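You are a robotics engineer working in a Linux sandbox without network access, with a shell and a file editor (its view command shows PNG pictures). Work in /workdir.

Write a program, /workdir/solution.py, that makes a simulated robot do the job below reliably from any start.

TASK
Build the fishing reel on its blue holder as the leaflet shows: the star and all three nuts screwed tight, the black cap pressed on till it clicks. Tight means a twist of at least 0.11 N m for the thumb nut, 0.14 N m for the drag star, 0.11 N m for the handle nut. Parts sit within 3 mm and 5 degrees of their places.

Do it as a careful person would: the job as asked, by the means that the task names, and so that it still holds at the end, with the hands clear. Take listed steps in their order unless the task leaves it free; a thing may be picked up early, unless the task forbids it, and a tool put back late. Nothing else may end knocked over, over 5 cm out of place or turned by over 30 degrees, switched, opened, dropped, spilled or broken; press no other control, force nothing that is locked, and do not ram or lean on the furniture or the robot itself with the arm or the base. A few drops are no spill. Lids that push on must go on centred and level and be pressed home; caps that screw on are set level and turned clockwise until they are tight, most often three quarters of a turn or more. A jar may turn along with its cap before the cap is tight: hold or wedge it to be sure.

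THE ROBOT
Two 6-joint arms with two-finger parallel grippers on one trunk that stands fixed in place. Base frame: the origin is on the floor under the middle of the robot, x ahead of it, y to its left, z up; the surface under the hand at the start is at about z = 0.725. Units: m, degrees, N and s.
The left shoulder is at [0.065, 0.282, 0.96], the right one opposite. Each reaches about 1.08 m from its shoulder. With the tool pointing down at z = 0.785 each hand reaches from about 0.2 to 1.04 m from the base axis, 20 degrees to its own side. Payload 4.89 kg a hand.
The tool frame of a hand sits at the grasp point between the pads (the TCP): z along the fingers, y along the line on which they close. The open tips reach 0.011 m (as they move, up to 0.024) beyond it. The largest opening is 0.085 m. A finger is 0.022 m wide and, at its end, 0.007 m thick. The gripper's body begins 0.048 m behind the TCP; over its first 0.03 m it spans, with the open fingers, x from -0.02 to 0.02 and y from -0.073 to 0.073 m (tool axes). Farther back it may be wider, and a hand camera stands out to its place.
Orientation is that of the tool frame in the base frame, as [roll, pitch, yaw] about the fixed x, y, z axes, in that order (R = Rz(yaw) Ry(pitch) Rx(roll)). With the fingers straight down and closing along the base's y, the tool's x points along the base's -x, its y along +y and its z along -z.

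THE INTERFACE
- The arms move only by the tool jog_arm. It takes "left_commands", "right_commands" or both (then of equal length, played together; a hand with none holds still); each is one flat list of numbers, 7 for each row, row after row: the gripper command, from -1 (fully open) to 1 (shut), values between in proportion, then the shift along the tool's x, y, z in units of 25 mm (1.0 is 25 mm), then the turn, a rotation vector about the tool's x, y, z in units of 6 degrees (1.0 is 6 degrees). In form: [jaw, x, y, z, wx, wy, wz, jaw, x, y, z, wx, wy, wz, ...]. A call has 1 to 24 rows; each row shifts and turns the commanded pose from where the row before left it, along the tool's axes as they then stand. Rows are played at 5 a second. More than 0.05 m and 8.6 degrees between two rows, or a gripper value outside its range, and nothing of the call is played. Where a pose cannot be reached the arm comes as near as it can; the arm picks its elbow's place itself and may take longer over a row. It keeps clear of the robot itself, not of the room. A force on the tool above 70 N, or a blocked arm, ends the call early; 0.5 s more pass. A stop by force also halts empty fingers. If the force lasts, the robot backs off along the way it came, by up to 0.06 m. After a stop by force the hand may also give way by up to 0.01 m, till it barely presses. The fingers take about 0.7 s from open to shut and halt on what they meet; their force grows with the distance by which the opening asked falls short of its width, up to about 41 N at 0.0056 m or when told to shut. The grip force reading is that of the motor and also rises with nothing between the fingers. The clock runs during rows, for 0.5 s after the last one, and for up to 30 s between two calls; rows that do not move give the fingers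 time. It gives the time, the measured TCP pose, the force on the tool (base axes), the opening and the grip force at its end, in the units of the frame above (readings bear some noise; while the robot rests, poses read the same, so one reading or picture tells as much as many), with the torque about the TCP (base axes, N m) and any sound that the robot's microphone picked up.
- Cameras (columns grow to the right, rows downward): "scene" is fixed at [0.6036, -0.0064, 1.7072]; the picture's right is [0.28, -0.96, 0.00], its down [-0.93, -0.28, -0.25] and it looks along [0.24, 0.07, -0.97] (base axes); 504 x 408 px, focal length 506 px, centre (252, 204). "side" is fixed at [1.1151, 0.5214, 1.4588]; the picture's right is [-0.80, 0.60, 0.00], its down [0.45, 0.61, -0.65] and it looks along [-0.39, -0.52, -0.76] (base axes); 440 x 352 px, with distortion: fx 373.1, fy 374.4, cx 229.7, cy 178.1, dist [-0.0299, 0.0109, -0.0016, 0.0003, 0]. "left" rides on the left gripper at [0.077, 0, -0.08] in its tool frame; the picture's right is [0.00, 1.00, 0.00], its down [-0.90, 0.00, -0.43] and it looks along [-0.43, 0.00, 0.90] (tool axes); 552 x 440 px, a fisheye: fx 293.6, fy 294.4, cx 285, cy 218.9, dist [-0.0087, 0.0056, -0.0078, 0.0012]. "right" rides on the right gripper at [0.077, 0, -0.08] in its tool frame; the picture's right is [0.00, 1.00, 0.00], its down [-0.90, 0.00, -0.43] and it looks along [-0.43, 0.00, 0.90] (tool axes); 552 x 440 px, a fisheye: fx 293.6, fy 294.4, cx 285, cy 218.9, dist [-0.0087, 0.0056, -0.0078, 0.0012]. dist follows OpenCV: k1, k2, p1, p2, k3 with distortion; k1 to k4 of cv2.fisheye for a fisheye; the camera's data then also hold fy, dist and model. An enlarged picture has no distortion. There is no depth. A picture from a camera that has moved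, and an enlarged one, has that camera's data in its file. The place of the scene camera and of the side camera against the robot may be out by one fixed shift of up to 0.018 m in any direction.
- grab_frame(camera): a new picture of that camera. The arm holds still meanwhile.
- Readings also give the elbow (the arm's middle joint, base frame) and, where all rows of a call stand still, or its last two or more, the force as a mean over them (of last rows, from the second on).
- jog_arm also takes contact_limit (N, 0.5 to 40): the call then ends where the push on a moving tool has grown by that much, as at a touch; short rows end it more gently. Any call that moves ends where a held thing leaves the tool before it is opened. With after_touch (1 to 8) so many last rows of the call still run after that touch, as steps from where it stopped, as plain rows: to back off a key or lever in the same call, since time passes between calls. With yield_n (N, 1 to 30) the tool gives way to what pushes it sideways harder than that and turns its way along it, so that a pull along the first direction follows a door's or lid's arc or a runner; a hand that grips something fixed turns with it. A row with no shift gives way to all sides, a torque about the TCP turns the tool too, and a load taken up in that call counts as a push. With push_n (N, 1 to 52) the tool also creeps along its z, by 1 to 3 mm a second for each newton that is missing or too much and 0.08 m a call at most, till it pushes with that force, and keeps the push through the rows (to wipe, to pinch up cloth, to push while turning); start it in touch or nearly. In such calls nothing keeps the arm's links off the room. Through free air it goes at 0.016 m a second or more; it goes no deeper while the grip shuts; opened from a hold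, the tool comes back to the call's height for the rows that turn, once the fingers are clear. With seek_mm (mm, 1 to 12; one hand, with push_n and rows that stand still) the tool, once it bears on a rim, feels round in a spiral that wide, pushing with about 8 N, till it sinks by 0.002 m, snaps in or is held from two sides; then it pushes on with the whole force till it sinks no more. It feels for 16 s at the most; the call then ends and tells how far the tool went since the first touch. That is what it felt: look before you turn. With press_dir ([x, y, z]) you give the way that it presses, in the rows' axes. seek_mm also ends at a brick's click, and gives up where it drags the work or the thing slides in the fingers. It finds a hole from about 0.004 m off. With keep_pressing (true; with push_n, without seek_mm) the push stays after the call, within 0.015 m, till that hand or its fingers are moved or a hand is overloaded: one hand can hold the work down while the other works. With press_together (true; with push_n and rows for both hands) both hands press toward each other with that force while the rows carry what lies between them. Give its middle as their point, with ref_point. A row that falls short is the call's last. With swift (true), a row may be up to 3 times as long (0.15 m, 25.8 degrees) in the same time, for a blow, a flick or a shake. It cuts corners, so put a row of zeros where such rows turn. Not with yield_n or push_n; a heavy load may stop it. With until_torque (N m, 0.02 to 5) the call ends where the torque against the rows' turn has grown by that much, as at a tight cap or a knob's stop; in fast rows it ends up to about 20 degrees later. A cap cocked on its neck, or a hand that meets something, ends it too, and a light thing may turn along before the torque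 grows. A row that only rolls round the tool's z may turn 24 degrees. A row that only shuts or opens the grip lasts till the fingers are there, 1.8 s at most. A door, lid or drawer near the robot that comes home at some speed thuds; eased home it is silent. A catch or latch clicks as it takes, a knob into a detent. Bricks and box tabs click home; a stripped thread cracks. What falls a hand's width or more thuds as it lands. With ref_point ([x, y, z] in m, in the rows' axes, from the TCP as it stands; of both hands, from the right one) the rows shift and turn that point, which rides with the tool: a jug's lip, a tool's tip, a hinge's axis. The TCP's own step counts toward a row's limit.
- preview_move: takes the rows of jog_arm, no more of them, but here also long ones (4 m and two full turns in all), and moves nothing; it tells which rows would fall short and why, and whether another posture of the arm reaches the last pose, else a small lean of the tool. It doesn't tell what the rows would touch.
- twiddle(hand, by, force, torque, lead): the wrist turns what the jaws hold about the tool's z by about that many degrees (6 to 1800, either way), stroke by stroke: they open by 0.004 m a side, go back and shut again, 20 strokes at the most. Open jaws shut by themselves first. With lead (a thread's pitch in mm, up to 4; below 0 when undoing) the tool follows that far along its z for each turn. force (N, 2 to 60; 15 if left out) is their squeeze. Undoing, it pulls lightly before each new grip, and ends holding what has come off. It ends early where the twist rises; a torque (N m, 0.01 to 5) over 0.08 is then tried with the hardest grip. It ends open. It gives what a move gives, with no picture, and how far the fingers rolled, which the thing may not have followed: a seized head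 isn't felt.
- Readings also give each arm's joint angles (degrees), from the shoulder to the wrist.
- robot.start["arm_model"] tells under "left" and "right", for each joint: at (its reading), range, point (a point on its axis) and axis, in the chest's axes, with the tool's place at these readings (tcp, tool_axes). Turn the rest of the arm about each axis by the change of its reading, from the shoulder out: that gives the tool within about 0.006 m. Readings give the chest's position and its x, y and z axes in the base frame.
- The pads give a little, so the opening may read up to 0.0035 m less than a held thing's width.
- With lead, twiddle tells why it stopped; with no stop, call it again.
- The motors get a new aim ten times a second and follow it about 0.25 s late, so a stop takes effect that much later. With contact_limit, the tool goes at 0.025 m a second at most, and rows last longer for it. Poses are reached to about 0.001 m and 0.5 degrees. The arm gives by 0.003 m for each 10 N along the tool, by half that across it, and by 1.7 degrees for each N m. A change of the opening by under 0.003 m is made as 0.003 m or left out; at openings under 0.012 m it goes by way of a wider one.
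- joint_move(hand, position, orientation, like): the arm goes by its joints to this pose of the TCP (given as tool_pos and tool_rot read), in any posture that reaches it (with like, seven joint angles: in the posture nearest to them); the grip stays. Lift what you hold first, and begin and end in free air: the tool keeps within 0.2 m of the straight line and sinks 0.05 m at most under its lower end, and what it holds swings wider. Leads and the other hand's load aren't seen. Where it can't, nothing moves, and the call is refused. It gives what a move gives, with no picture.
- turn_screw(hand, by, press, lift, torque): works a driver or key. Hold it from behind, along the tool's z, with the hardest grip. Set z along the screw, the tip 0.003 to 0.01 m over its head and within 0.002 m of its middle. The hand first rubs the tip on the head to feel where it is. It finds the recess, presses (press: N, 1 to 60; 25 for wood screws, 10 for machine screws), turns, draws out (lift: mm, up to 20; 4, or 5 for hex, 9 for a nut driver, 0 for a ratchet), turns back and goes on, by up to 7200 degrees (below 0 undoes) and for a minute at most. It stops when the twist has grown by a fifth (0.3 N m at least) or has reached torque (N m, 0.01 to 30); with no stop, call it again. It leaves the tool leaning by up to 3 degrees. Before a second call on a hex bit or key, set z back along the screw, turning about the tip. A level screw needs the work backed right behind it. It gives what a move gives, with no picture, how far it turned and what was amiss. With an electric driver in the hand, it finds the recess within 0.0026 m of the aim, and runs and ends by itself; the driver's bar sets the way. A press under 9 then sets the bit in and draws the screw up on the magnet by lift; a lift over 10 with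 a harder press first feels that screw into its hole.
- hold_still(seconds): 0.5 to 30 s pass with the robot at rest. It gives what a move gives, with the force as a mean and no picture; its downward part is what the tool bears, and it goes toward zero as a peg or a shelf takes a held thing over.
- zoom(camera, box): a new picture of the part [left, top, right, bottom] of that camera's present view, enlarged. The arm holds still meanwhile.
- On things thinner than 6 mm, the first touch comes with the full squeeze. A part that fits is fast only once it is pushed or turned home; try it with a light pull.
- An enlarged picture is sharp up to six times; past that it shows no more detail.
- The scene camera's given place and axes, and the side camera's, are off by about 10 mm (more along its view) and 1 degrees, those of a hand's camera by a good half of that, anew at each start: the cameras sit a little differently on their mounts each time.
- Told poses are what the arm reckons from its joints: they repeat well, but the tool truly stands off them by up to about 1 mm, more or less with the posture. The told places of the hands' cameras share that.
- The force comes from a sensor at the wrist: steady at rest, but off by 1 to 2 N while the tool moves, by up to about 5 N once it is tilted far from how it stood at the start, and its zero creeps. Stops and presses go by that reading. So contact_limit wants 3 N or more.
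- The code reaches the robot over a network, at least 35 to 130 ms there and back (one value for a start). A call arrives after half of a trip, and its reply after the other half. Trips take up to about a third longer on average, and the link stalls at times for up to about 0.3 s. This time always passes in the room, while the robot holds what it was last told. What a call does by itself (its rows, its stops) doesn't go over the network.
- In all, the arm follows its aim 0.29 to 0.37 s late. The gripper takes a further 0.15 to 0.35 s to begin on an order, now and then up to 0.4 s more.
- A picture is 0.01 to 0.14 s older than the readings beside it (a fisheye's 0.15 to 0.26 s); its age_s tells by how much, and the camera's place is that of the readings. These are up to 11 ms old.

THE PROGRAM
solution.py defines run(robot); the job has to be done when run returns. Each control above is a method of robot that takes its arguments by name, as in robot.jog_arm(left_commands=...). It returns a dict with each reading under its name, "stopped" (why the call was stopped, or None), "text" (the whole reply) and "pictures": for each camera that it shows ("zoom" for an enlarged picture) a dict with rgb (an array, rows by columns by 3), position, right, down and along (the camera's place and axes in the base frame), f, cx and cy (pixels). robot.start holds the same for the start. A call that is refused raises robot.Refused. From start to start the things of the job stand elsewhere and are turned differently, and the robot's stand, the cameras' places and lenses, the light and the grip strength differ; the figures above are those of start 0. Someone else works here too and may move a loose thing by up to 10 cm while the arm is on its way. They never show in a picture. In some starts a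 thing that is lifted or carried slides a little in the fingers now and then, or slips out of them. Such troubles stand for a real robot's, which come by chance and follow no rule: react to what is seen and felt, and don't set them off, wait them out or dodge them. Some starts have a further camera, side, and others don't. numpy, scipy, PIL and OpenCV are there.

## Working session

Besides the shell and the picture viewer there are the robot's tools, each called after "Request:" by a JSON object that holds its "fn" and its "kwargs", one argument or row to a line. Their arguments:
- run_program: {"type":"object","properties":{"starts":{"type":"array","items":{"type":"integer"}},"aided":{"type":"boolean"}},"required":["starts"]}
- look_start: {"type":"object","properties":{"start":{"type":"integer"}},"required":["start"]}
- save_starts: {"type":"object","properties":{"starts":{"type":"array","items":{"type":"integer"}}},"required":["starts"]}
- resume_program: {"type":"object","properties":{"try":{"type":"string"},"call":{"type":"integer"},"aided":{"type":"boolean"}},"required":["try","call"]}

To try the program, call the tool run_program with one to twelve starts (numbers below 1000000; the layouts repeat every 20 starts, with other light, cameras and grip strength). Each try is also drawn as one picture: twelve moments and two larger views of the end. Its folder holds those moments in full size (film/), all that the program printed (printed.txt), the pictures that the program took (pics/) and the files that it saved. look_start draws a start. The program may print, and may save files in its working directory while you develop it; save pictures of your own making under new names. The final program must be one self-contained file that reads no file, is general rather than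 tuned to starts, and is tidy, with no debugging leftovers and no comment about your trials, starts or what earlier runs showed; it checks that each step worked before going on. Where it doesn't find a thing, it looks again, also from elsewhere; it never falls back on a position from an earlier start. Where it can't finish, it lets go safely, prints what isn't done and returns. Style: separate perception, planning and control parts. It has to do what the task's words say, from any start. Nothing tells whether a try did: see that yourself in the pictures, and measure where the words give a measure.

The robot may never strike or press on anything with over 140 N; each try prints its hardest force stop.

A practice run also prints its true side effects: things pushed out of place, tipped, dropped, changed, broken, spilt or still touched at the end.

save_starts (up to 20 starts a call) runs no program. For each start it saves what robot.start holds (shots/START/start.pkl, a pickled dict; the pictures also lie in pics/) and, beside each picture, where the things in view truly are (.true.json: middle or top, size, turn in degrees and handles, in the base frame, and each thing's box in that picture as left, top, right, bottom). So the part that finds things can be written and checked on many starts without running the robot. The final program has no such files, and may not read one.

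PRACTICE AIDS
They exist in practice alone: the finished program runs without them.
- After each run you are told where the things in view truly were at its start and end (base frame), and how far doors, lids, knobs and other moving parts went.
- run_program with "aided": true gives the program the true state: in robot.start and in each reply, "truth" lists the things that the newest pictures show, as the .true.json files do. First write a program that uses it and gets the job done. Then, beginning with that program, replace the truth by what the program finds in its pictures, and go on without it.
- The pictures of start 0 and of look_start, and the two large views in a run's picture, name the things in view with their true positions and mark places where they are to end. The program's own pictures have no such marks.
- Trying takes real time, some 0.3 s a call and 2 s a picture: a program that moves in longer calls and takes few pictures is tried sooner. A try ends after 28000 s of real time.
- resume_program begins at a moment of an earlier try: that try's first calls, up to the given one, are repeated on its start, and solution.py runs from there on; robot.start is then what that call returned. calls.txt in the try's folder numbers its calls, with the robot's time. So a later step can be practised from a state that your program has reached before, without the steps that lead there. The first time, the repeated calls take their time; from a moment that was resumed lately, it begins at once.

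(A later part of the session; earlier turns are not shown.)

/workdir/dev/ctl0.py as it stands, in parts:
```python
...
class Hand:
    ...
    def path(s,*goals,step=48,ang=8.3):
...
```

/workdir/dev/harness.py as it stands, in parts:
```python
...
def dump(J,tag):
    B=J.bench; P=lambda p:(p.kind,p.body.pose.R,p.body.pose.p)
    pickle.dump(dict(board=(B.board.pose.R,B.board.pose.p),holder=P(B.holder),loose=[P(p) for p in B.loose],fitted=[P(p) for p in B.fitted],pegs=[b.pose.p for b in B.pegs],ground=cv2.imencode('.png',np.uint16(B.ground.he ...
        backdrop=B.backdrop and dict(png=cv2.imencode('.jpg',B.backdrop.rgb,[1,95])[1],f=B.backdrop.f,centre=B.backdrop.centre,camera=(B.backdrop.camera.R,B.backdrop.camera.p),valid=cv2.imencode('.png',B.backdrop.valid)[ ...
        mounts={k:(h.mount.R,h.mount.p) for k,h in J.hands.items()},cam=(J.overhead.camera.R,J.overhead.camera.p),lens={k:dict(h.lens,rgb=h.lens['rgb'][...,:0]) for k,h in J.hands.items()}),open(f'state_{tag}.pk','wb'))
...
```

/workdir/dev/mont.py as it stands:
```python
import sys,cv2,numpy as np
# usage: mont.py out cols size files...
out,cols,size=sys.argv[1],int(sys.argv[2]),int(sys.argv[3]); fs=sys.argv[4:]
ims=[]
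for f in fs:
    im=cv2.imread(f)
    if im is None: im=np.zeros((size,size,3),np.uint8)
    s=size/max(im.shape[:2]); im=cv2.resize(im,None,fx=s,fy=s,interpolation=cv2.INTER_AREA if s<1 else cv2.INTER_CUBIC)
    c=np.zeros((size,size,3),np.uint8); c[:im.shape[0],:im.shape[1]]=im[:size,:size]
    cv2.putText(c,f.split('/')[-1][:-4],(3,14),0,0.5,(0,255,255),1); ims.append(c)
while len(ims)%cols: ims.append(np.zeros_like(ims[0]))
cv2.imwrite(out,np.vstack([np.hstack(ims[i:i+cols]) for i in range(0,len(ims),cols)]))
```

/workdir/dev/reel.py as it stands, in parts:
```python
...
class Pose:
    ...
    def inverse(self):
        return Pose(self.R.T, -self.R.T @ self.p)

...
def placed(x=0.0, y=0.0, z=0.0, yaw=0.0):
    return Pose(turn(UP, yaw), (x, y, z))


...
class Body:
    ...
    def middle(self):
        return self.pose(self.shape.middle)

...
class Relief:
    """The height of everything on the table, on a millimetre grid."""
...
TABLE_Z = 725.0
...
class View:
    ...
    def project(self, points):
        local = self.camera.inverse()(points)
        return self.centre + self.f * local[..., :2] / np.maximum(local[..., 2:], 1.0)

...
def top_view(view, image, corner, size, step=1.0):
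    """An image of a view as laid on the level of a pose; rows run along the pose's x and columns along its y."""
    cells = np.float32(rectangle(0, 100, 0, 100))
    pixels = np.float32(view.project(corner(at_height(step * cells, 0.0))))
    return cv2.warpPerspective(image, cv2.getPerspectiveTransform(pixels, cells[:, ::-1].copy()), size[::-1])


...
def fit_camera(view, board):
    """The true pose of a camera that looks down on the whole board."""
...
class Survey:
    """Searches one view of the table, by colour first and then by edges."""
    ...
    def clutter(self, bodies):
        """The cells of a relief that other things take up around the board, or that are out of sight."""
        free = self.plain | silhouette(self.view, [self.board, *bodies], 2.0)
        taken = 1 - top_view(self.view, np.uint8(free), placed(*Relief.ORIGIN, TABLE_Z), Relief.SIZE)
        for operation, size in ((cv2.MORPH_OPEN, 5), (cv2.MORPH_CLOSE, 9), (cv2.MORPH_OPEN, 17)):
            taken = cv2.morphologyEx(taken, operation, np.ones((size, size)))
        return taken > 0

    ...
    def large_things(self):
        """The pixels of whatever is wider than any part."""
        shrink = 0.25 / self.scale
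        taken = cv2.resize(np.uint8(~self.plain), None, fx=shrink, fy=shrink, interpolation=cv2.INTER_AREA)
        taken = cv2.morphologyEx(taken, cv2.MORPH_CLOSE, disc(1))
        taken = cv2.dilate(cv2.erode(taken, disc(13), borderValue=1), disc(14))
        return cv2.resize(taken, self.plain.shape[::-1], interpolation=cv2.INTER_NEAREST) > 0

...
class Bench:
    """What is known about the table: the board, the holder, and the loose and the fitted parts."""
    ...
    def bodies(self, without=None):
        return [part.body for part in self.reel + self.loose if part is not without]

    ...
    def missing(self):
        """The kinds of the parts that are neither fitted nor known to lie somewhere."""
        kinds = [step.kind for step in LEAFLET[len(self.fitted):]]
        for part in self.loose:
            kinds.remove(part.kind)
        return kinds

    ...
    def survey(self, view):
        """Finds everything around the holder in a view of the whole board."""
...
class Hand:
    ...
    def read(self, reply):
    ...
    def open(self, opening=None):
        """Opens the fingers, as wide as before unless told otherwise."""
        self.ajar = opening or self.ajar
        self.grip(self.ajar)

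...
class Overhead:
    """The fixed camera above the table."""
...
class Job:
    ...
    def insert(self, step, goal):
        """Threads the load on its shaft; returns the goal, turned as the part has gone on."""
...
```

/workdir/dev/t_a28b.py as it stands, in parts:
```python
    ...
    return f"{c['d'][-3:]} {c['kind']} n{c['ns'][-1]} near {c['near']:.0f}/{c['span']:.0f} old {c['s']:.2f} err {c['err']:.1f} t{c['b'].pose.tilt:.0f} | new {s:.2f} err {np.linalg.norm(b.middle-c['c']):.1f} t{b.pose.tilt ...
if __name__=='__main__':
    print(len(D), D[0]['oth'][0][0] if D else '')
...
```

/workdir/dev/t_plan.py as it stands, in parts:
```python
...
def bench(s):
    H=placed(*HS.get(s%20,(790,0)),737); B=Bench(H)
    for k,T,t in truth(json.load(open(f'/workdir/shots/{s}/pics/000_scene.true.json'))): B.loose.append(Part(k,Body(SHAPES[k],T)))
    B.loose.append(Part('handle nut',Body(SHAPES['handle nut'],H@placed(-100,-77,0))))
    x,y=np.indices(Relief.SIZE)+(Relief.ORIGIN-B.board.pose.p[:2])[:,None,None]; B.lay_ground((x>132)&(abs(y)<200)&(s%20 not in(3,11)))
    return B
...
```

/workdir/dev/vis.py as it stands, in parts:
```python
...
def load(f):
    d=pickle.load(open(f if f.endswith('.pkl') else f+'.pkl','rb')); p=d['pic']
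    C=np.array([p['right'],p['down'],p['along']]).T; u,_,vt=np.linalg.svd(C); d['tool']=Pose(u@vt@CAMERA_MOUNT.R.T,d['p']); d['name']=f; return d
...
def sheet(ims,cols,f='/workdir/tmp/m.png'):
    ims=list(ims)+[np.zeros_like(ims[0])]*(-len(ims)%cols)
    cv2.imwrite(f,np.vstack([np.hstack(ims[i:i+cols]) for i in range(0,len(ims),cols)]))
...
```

View /workdir/runs/030_start257/film.png

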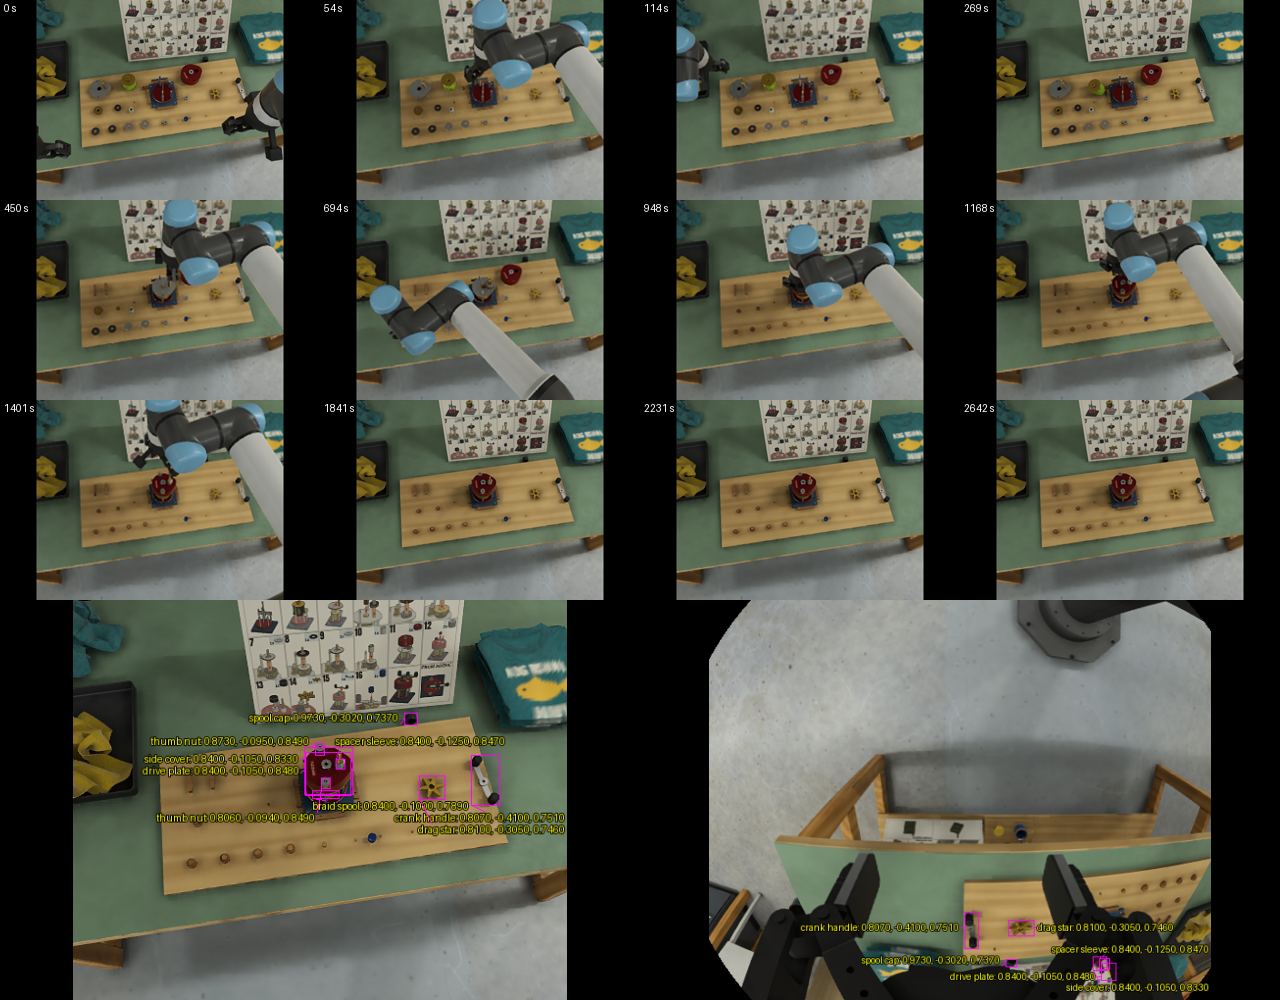

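```bash
cd /workdir/dev; python3 - <<'EOF'
import glob,os,cv2,numpy as np,json
ims=[]
for s in (240,241,245,247,251,254,256,258,259):
    d=f'/workdir/runs/030_start{s}'; fs=sorted(glob.glob(d+'/pics/*_zoom.png'),key=lambda f:int(os.path.basename(f).split('_')[0]))
    im=cv2.resize(cv2.imread(fs[-1]),(330,330)); cv2.putText(im,str(s),(4,18),0,0.6,(0,255,255),2); ims.append(im)
cv2.imwrite('/workdir/tmp/m.png',np.vstack([np.hstack(ims[i:i+3]) for i in (0,3,6)]))
d='/workdir/runs/030_start257'; T={int(l.split()[0]):float(l.split()[1]) for l in open(d+'/calls.txt')}
fs=sorted(glob.glob(d+'/pics/*_zoom.json'),key=lambda f:int(os.path.basename(f).split('_')[0]))
print(open(fs[-1]).read()[:600])
out=[]
for f in fs:
    j=json.load(open(f)); n=int(os.path.basename(f).split('_')[0]); p=np.array(j['position']); a=np.array(j['along'])
    if p[2]<1.5 and T.get(n,0)>1350:
        hit=p+a*(0.735-p[2])/a[2]; out.append(f"{n}@{T[n]:.0f}:({hit[0]*1e3:.0f},{hit[1]*1e3:.0f})")
print(' '.join(out))
EOF
grep -a "cap" ../runs/025_start137/printed.txt | cut -c1-200 | head -20
```

```text
{"position": [0.8622, -0.0342, 0.9513], "right": [0.8545, 0.497, 0.1506], "down": [0.3657, -0.7819, 0.505], "along": [0.3687, -0.3765, -0.8499], "f": 1397.7, "cx": 443.1, "cy": 482.5, "age_s": 0.239}
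895@1360:(848,-90) 915@1434:(1036,-165) 918@1439:(1031,-162) 923@1449:(962,230) 925@1453:(960,229) 929@1462:(913,276) 931@1463:(912,272) 937@1481:(958,-75) 940@1487:(956,-129) 945@1496:(822,-110) 948@1500:(837,-95) 953@1504:(886,-53) 956@1521:(902,-33) 960@1526:(885,-160) 963@1530:(917,-102) 968@1547:(928,-22) 973@1550:(934,-189) 978@1550:(749,-22) 983@1557:(634,77) 985@1559:(633,73) 989@1576:(752,-190) 994@1585:(935,182) 999@1599:(933,-378) 1003@1603:(1035,-231) 1006@1620:(1034,-228) 1011@1626:(752,178) 1015@1646:(907,291) 1017@1646:(906,287) 1022@1668:(751,-379) 1038@1729:(1038,-163) 1041@1738:(1031,-161) 1046@1748:(963,228) 1049@1753:(963,229) 1053@1759:(913,275) 1056@1771:(911,273) 1061@1782:(959,-73) 1064@1787:(955,-129) 1068@1792:(918,-22) 1071@1797:(894,-47) 1076@1815:(822,-110) 1079@1819:(836,-92) 1084@1825:(885,-160) 1087@1828:(917,-102) 1093@1836:(932,-22) 1098@1841:(931,-192) 1103@1842:(748,-21) 1108@1849:(633,81) 1110@1852:(632,76) 1113@1867:(754,-189) 1118@1876:(933,180) 1123@1889:(930,-380) 1127@1905:(1028,-222) 1130@1911:(1027,-222) 1134@1916:(1108,-205) 1138@1936:(1097,-224) 1165@1982:(1036,-162) 1168@1985:(1031,-160) 1173@2002:(962,232) 1175@2007:(963,229) 1179@2012:(913,276) 1182@2028:(911,272) 1187@2047:(956,-72) 1190@2053:(957,-130) 1209@2119:(1036,-164) 1212@2124:(1031,-162) 1217@2133:(965,233) 1220@2142:(963,228) 1224@2147:(913,276) 1227@2159:(911,273) 1232@2168:(956,-73) 1235@2172:(956,-130) 1239@2178:(886,-53) 1242@2182:(902,-33) 1248@2205:(822,-109) 1251@2209:(838,-92) 1256@2218:(887,-163) 1259@2222:(918,-101) 1264@2231:(931,-20) 1269@2231:(932,-189) 1274@2232:(748,-22) 1279@2240:(633,82) 1282@2243:(632,78) 1286@2263:(753,-189) 1291@2278:(932,182) 1296@2294:(933,-381) 1300@2300:(1032,-225) 1303@2306:(1027,-222) 1307@2326:(1106,-206) 1310@2326:(1083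,-222) 1337@2377:(1035,-163) 1340@2395:(1031,-161) 1345@2406:(961,229) 1347@2406:(961,228) 1351@2430:(913,276) 1353@2430:(911,273) 1358@2430:(956,-74) 1361@2431:(955,-130) 1380@2484:(1037,-165) 1383@2501:(1033,-162) 1388@2512:(963,231) 1391@2529:(961,228) 1395@2535:(912,276) 1397@2535:(911,272) 1402@2536:(959,-74) 1405@2536:(956,-131) 1424@2587:(1033,-161) 1427@2591:(1032,-161) 1432@2614:(959,230) 1434@2619:(960,229) 1438@2638:(913,276)
[749 t1093 2942s] Step 14, cap: the cap is not where it was
[775 t1101 2960s]  forget_strays missing ['cap']
[782 t1118 2982s] anyhow cap views[779, 782] s=0.63 foot [ 974. -302.  725.] at [ 973. -302.  737.] tilt 90 cpu 7
[796 t1148 3015s] set_down cap right lean 12>12 tilt 90>90 at [ 773. -241.  749.]
[812 t1171 3084s] anyhow cap views[809, 812] s=0.73 foot [ 780. -241.  737.] at [ 780. -241.  749.] tilt 90 cpu 9
[826 t1199 3117s] set_down cap right lean 30>48 tilt 90>12 at [ 779. -240.  739.]
[842 t1222 3175s] anyhow cap views[839, 842] s=0.75 foot [ 780. -240.  737.] at [ 777. -241.  744.] tilt 0 cpu 7
```

View /workdir/tmp/m.png

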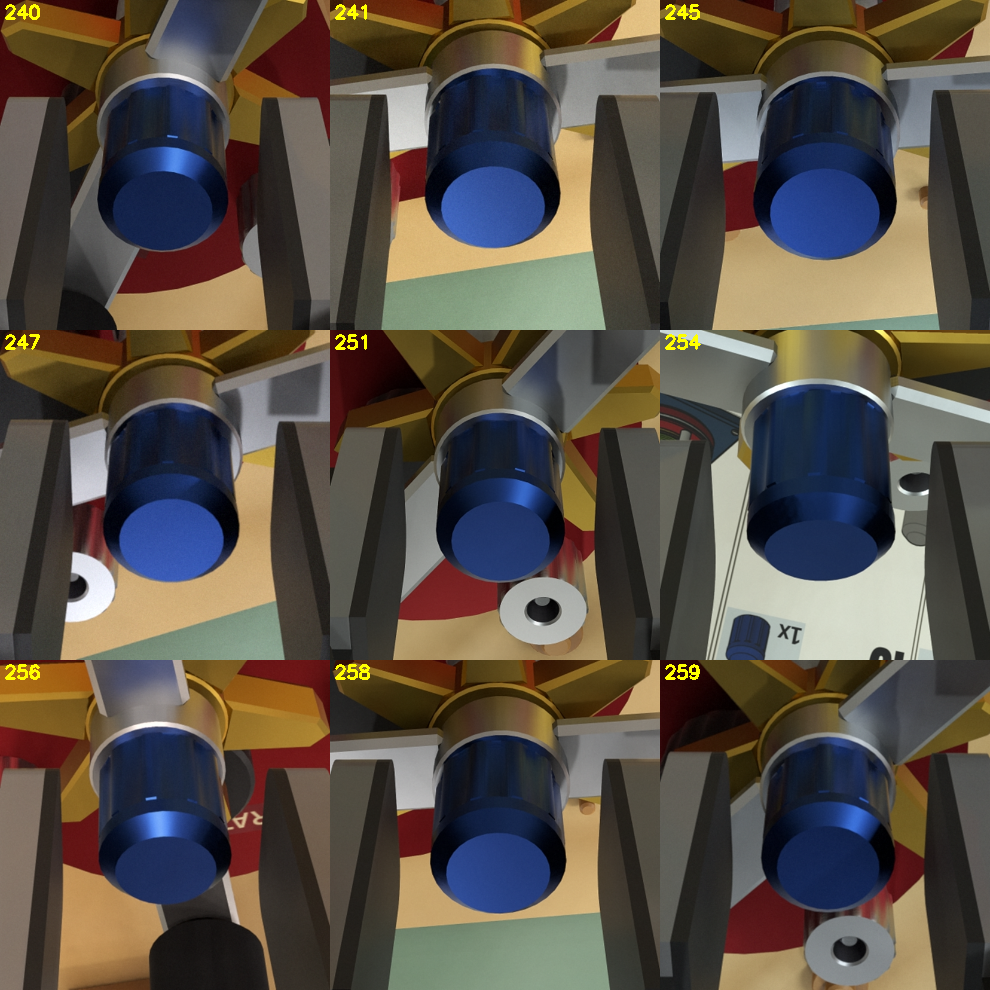

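```bash
cd /workdir/dev; cat > replay.py <<'EOF'
from vis import *
import json
def pic(d,n,name):
    j=json.load(open(f'{d}/pics/{n:03d}_{name}.json')); j['rgb']=np.ascontiguousarray(cv2.imread(f'{d}/pics/{n:03d}_{name}.png')[...,::-1]); return j
def calls(d): return [(int(l.split()[0]),float(l.split()[1]),l.split()[3]) for l in open(d+'/calls.txt')]
def scans(d):
    C=calls(d); return [n for (n,t,k),(_,_,k2),(_,_,k3) in zip(C,C[1:],C[2:]) if k=='grab_frame' and k2==k3=='zoom']
class Tape:
    def __init__(s,d,n): s.d,s.n=d,n; s.start={'pictures':{'scene':pic(d,n,'scene')}}; s.last=n
    def grab_frame(s,camera): return {'pictures':{'scene':pic(s.d,s.n,'scene')}}
    def zoom(s,camera,box):
        if os.path.exists(f'{s.d}/pics/{s.n+1:03d}_zoom.png') and s.n==s.last or s.n>s.last and os.path.exists(f'{s.d}/pics/{s.n+1:03d}_zoom.png'): s.n+=1
        return {'pictures':{'zoom':pic(s.d,s.n,'zoom')}}
def scan(d,n,bench,camera=None):
    O=Overhead(Tape(d,n))
    if camera: O.camera=camera
    c=bench.board.pose.p[:2]; v=O.scan(c-(215,440),c+(200,440))
    if not camera:
        _,cam=fit_camera(v,bench.board); O.camera=cam@v.camera.inverse()@O.camera; v.camera=cam
    return v,O.camera
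EOF
cat > /tmp/r257.py <<'EOF'
import sys; sys.path.insert(0,'/workdir/dev')
from replay import *
d='/workdir/runs/030_start257'; S=scans(d); print(S)
B=Bench(placed(840,-100,737)); v,cam=scan(d,S[0],B); B.survey(v); print('missing',B.missing())
cap=[p for p in B.loose if p.kind=='cap']; print([(p.body.middle.round(),round(p.body.pose.tilt)) for p in cap])
print('ground',B.ground.heights[955-200:1000-200:2,-302+750].round())
sv=Survey(v,B.board); px=np.int32(v.project(np.array([973,-302,737.]))); print('large',sv.large_things()[px[1],px[0]])
pickle.dump((v.rgb,v.f,v.centre,v.camera.R,v.camera.p,v.valid),open('/tmp/v257.pk','wb'))
cr=lambda im:cv2.resize(im[px[1]-90:px[1]+90,px[0]-150:px[0]+150],None,fx=2,fy=2,interpolation=0)[::-1,::-1]
g=lambda m:cv2.cvtColor(np.uint8(m*255),8)
x,y=973-200,-302+750; h=np.uint8(np.clip((B.ground.heights[x-43:x+43,y-71:y+72]-715)*4,0,255)); h=cv2.cvtColor(cv2.resize(h,(600,360),interpolation=0),8)[::-1,::-1]
sheet([cr(v.rgb[...,::-1]),cr(g(sv.plain)),cr(g(sv.large_things())),h],2)
EOF
time python3 /tmp/r257.py
```

```text
[45, 55, 107, 153, 851, 971, 1095, 1139, 1265, 1308, 1352, 1395]Traceback (most recent call last):
  File "/tmp/r257.py", line 4, in <module>
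    B=Bench(placed(840,-100,737)); v,cam=scan(d,S[0],B); B.survey(v); print('missing',B.missing())
                                         ~~~~^^^^^^^^^^
  File "/workdir/dev/replay.py", line 15, in scan
    O=Overhead(Tape(d,n))
               ~~~~^^^^^
  File "/workdir/dev/replay.py", line 9, in __init__
    def __init__(s,d,n): s.d,s.n=d,n; s.start={'pictures':{'scene':pic(d,n,'scene')}}; s.last=n
                                                                   ~~~^^^^^^^^^^^^^
  File "/workdir/dev/replay.py", line 4, in pic
    j=json.load(open(f'{d}/pics/{n:03d}_{name}.json')); j['rgb']=np.ascontiguousarray(cv2.imread(f'{d}/pics/{n:03d}_{name}.png')[...,::-1]); return j
                ~~~~^^^^^^^^^^^^^^^^^^^^^^^^^^^^^^^^^
FileNotFoundError: [Errno 2] No such file or directory: '/workdir/runs/030_start257/pics/045_scene.json'

real	0m0.496s
user	0m0.610s
sys	0m0.068s
```

View /workdir/tmp/m.png

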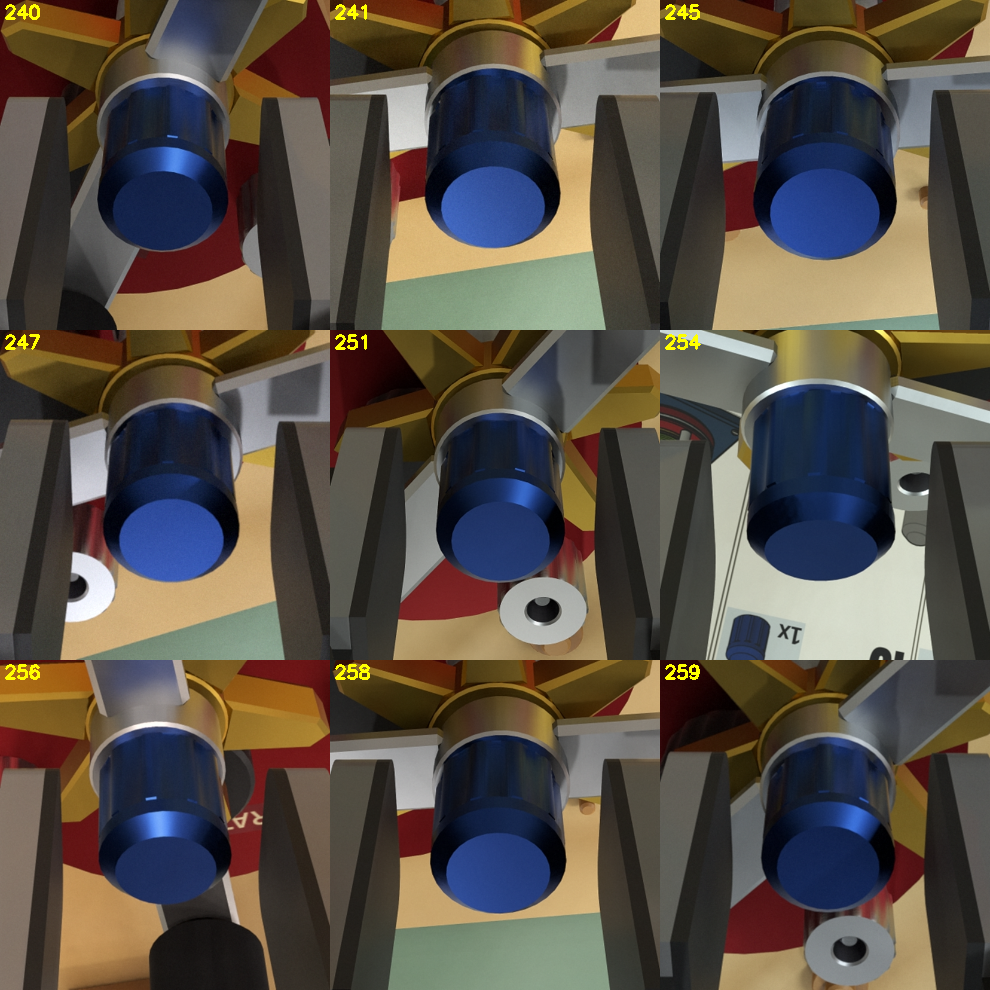

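```bash
cd /workdir/runs/030_start257; ls pics | grep png | sort -n | head -45 | tr '\n' ' '; echo; ls pics | grep -v zoom | grep png | sort -n | tr '\n' ' '; echo; sed -n 43,60p calls.txt | tr '\n' ';'
```

```text
000_left.png 000_right.png 000_scene.png 000_side.png 003_scene.png 008_zoom.png 012_zoom.png 015_zoom.png 018_zoom.png 021_zoom.png 024_zoom.png 026_zoom.png 033_zoom.png 036_zoom.png 040_zoom.png 044_zoom.png 047_zoom.png 050_zoom.png 052_zoom.png 055_scene.png 056_zoom.png 057_zoom.png 058_zoom.png 059_zoom.png 060_zoom.png 061_zoom.png 062_zoom.png 063_zoom.png 064_zoom.png 065_scene.png 066_zoom.png 067_zoom.png 068_zoom.png 069_zoom.png 070_zoom.png 071_zoom.png 072_zoom.png 073_zoom.png 074_zoom.png 075_zoom.png 080_zoom.png 082_zoom.png 086_zoom.png 090_zoom.png 096_zoom.png 
000_left.png 000_right.png 000_scene.png 000_side.png 003_scene.png 055_scene.png 065_scene.png 125_scene.png 176_scene.png 901_scene.png 1024_scene.png 1151_scene.png 1195_scene.png 1323_scene.png 1366_scene.png 1410_scene.png 1453_scene.png 
43 69.9 s zoom;44 74.0 s jog_arm;45 74.1 s grab_frame;46 74.1 s zoom;47 74.2 s zoom;48 74.4 s zoom;49 74.5 s zoom;50 74.6 s zoom;51 74.7 s zoom;52 74.8 s zoom;53 74.9 s zoom;54 75.0 s zoom;55 86.1 s grab_frame;56 86.2 s zoom;57 86.3 s zoom;58 86.4 s zoom;59 86.5 s zoom;60 86.6 s zoom;
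```

```bash
cd /workdir/dev; python3 - <<'EOF'
s=open('replay.py').read()
a=s.index('def scans'); b=s.index('class Tape')
s=s[:a]+"def scans(d): return sorted(int(os.path.basename(f).split('_')[0]) for f in glob.glob(d+'/pics/*_scene.png'))[2:]\n"+s[b:]
open('replay.py','w').write(s)
EOF
time python3 /tmp/r257.py
```

```text
[55, 65, 125, 176, 901, 1024, 1151, 1195, 1323, 1366, 1410, 1453]
missing ['cap']
[]
ground [737. 737. 737. 725. 725. 725. 725. 725. 742. 745. 748. 751. 754. 757. 760. 763. 766. 769. 772. 774. 774. 774. 774.]
large False
real	0m7.895s
user	0m8.164s
sys	0m0.277s
```

View /workdir/tmp/m.png

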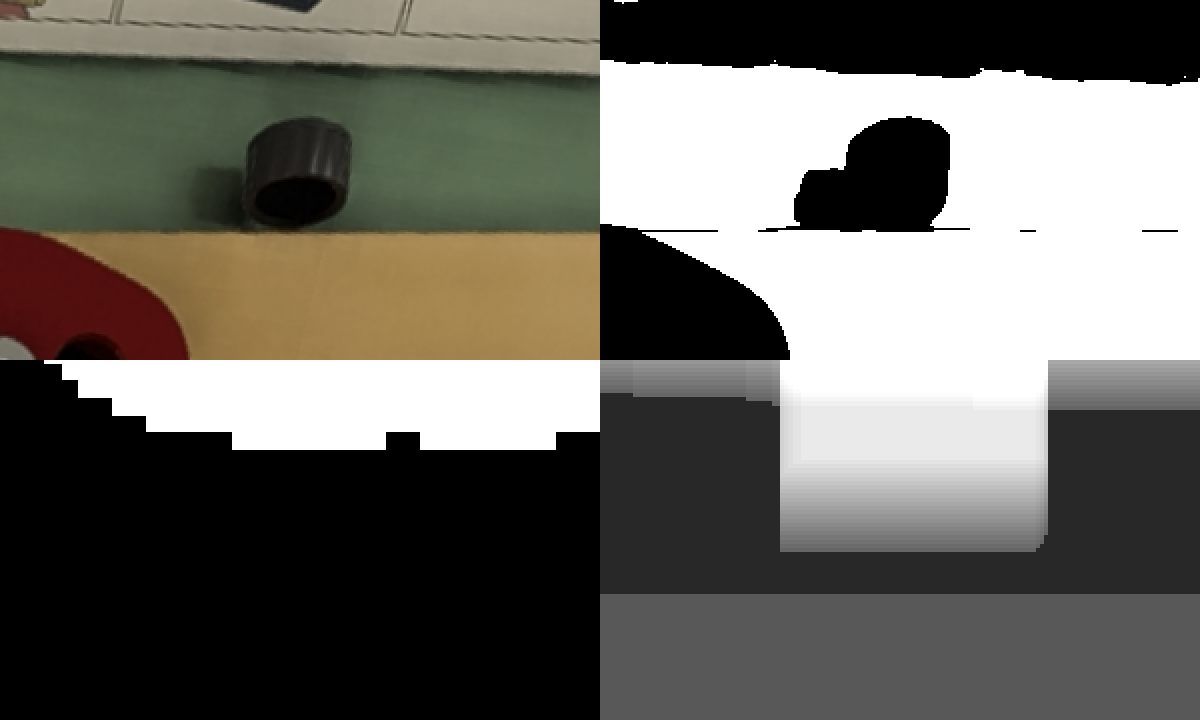

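```bash
cd /workdir/dev; cat > /tmp/clut.py <<'EOF'
import sys; sys.path.insert(0,'/workdir/dev')
from replay import *
import multiprocessing as mp
cv2.setNumThreads(1)
H={240:(840,50),241:(790,0),245:(790,0),247:(890,-100),251:(790,-50),254:(890,50),256:(890,-50),257:(840,-100),258:(790,0),259:(790,50)}
def one(s):
    d=f'/workdir/runs/030_start{s}'; B=Bench(placed(*H[s],737)); v,cam=scan(d,scans(d)[0],B); B.survey(v); sv=Survey(v,B.board)
    a=sv.clutter(B.bodies()); b=cv2.morphologyEx(np.uint8(a),cv2.MORPH_OPEN,np.ones((45,45)))>0
    im=top_view(v,v.rgb,placed(*Relief.ORIGIN,TABLE_Z),Relief.SIZE)[...,::-1].copy(); im[a&~b]=(0,0,255); im[b]=im[b]//2+(100,0,0)
    x,y=np.int32(np.array(H[s])-Relief.ORIGIN); im=np.ascontiguousarray(im[x-230:x+215,y-455:y+455][::-1,::-1]); im=cv2.resize(im,(640,313),interpolation=cv2.INTER_AREA)
    cv2.putText(im,f'{s} {B.missing()}',(4,18),0,0.6,(0,255,255),2); return im
if __name__=='__main__':
    with mp.Pool(2) as P: sheet(P.map(one,H,1),2)
EOF
time python3 /tmp/clut.py; R=../runs/030_start257/pics; python3 mont.py /workdir/tmp/m2.png 4 300 $R/1165_zoom.png $R/1173_zoom.png $R/1179_zoom.png $R/1187_zoom.png $R/1190_zoom.png $R/1127_zoom.png $R/1134_zoom.png $R/1138_zoom.png
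```

```text
real	0m41.678s
user	1m20.511s
sys	0m0.902s
```

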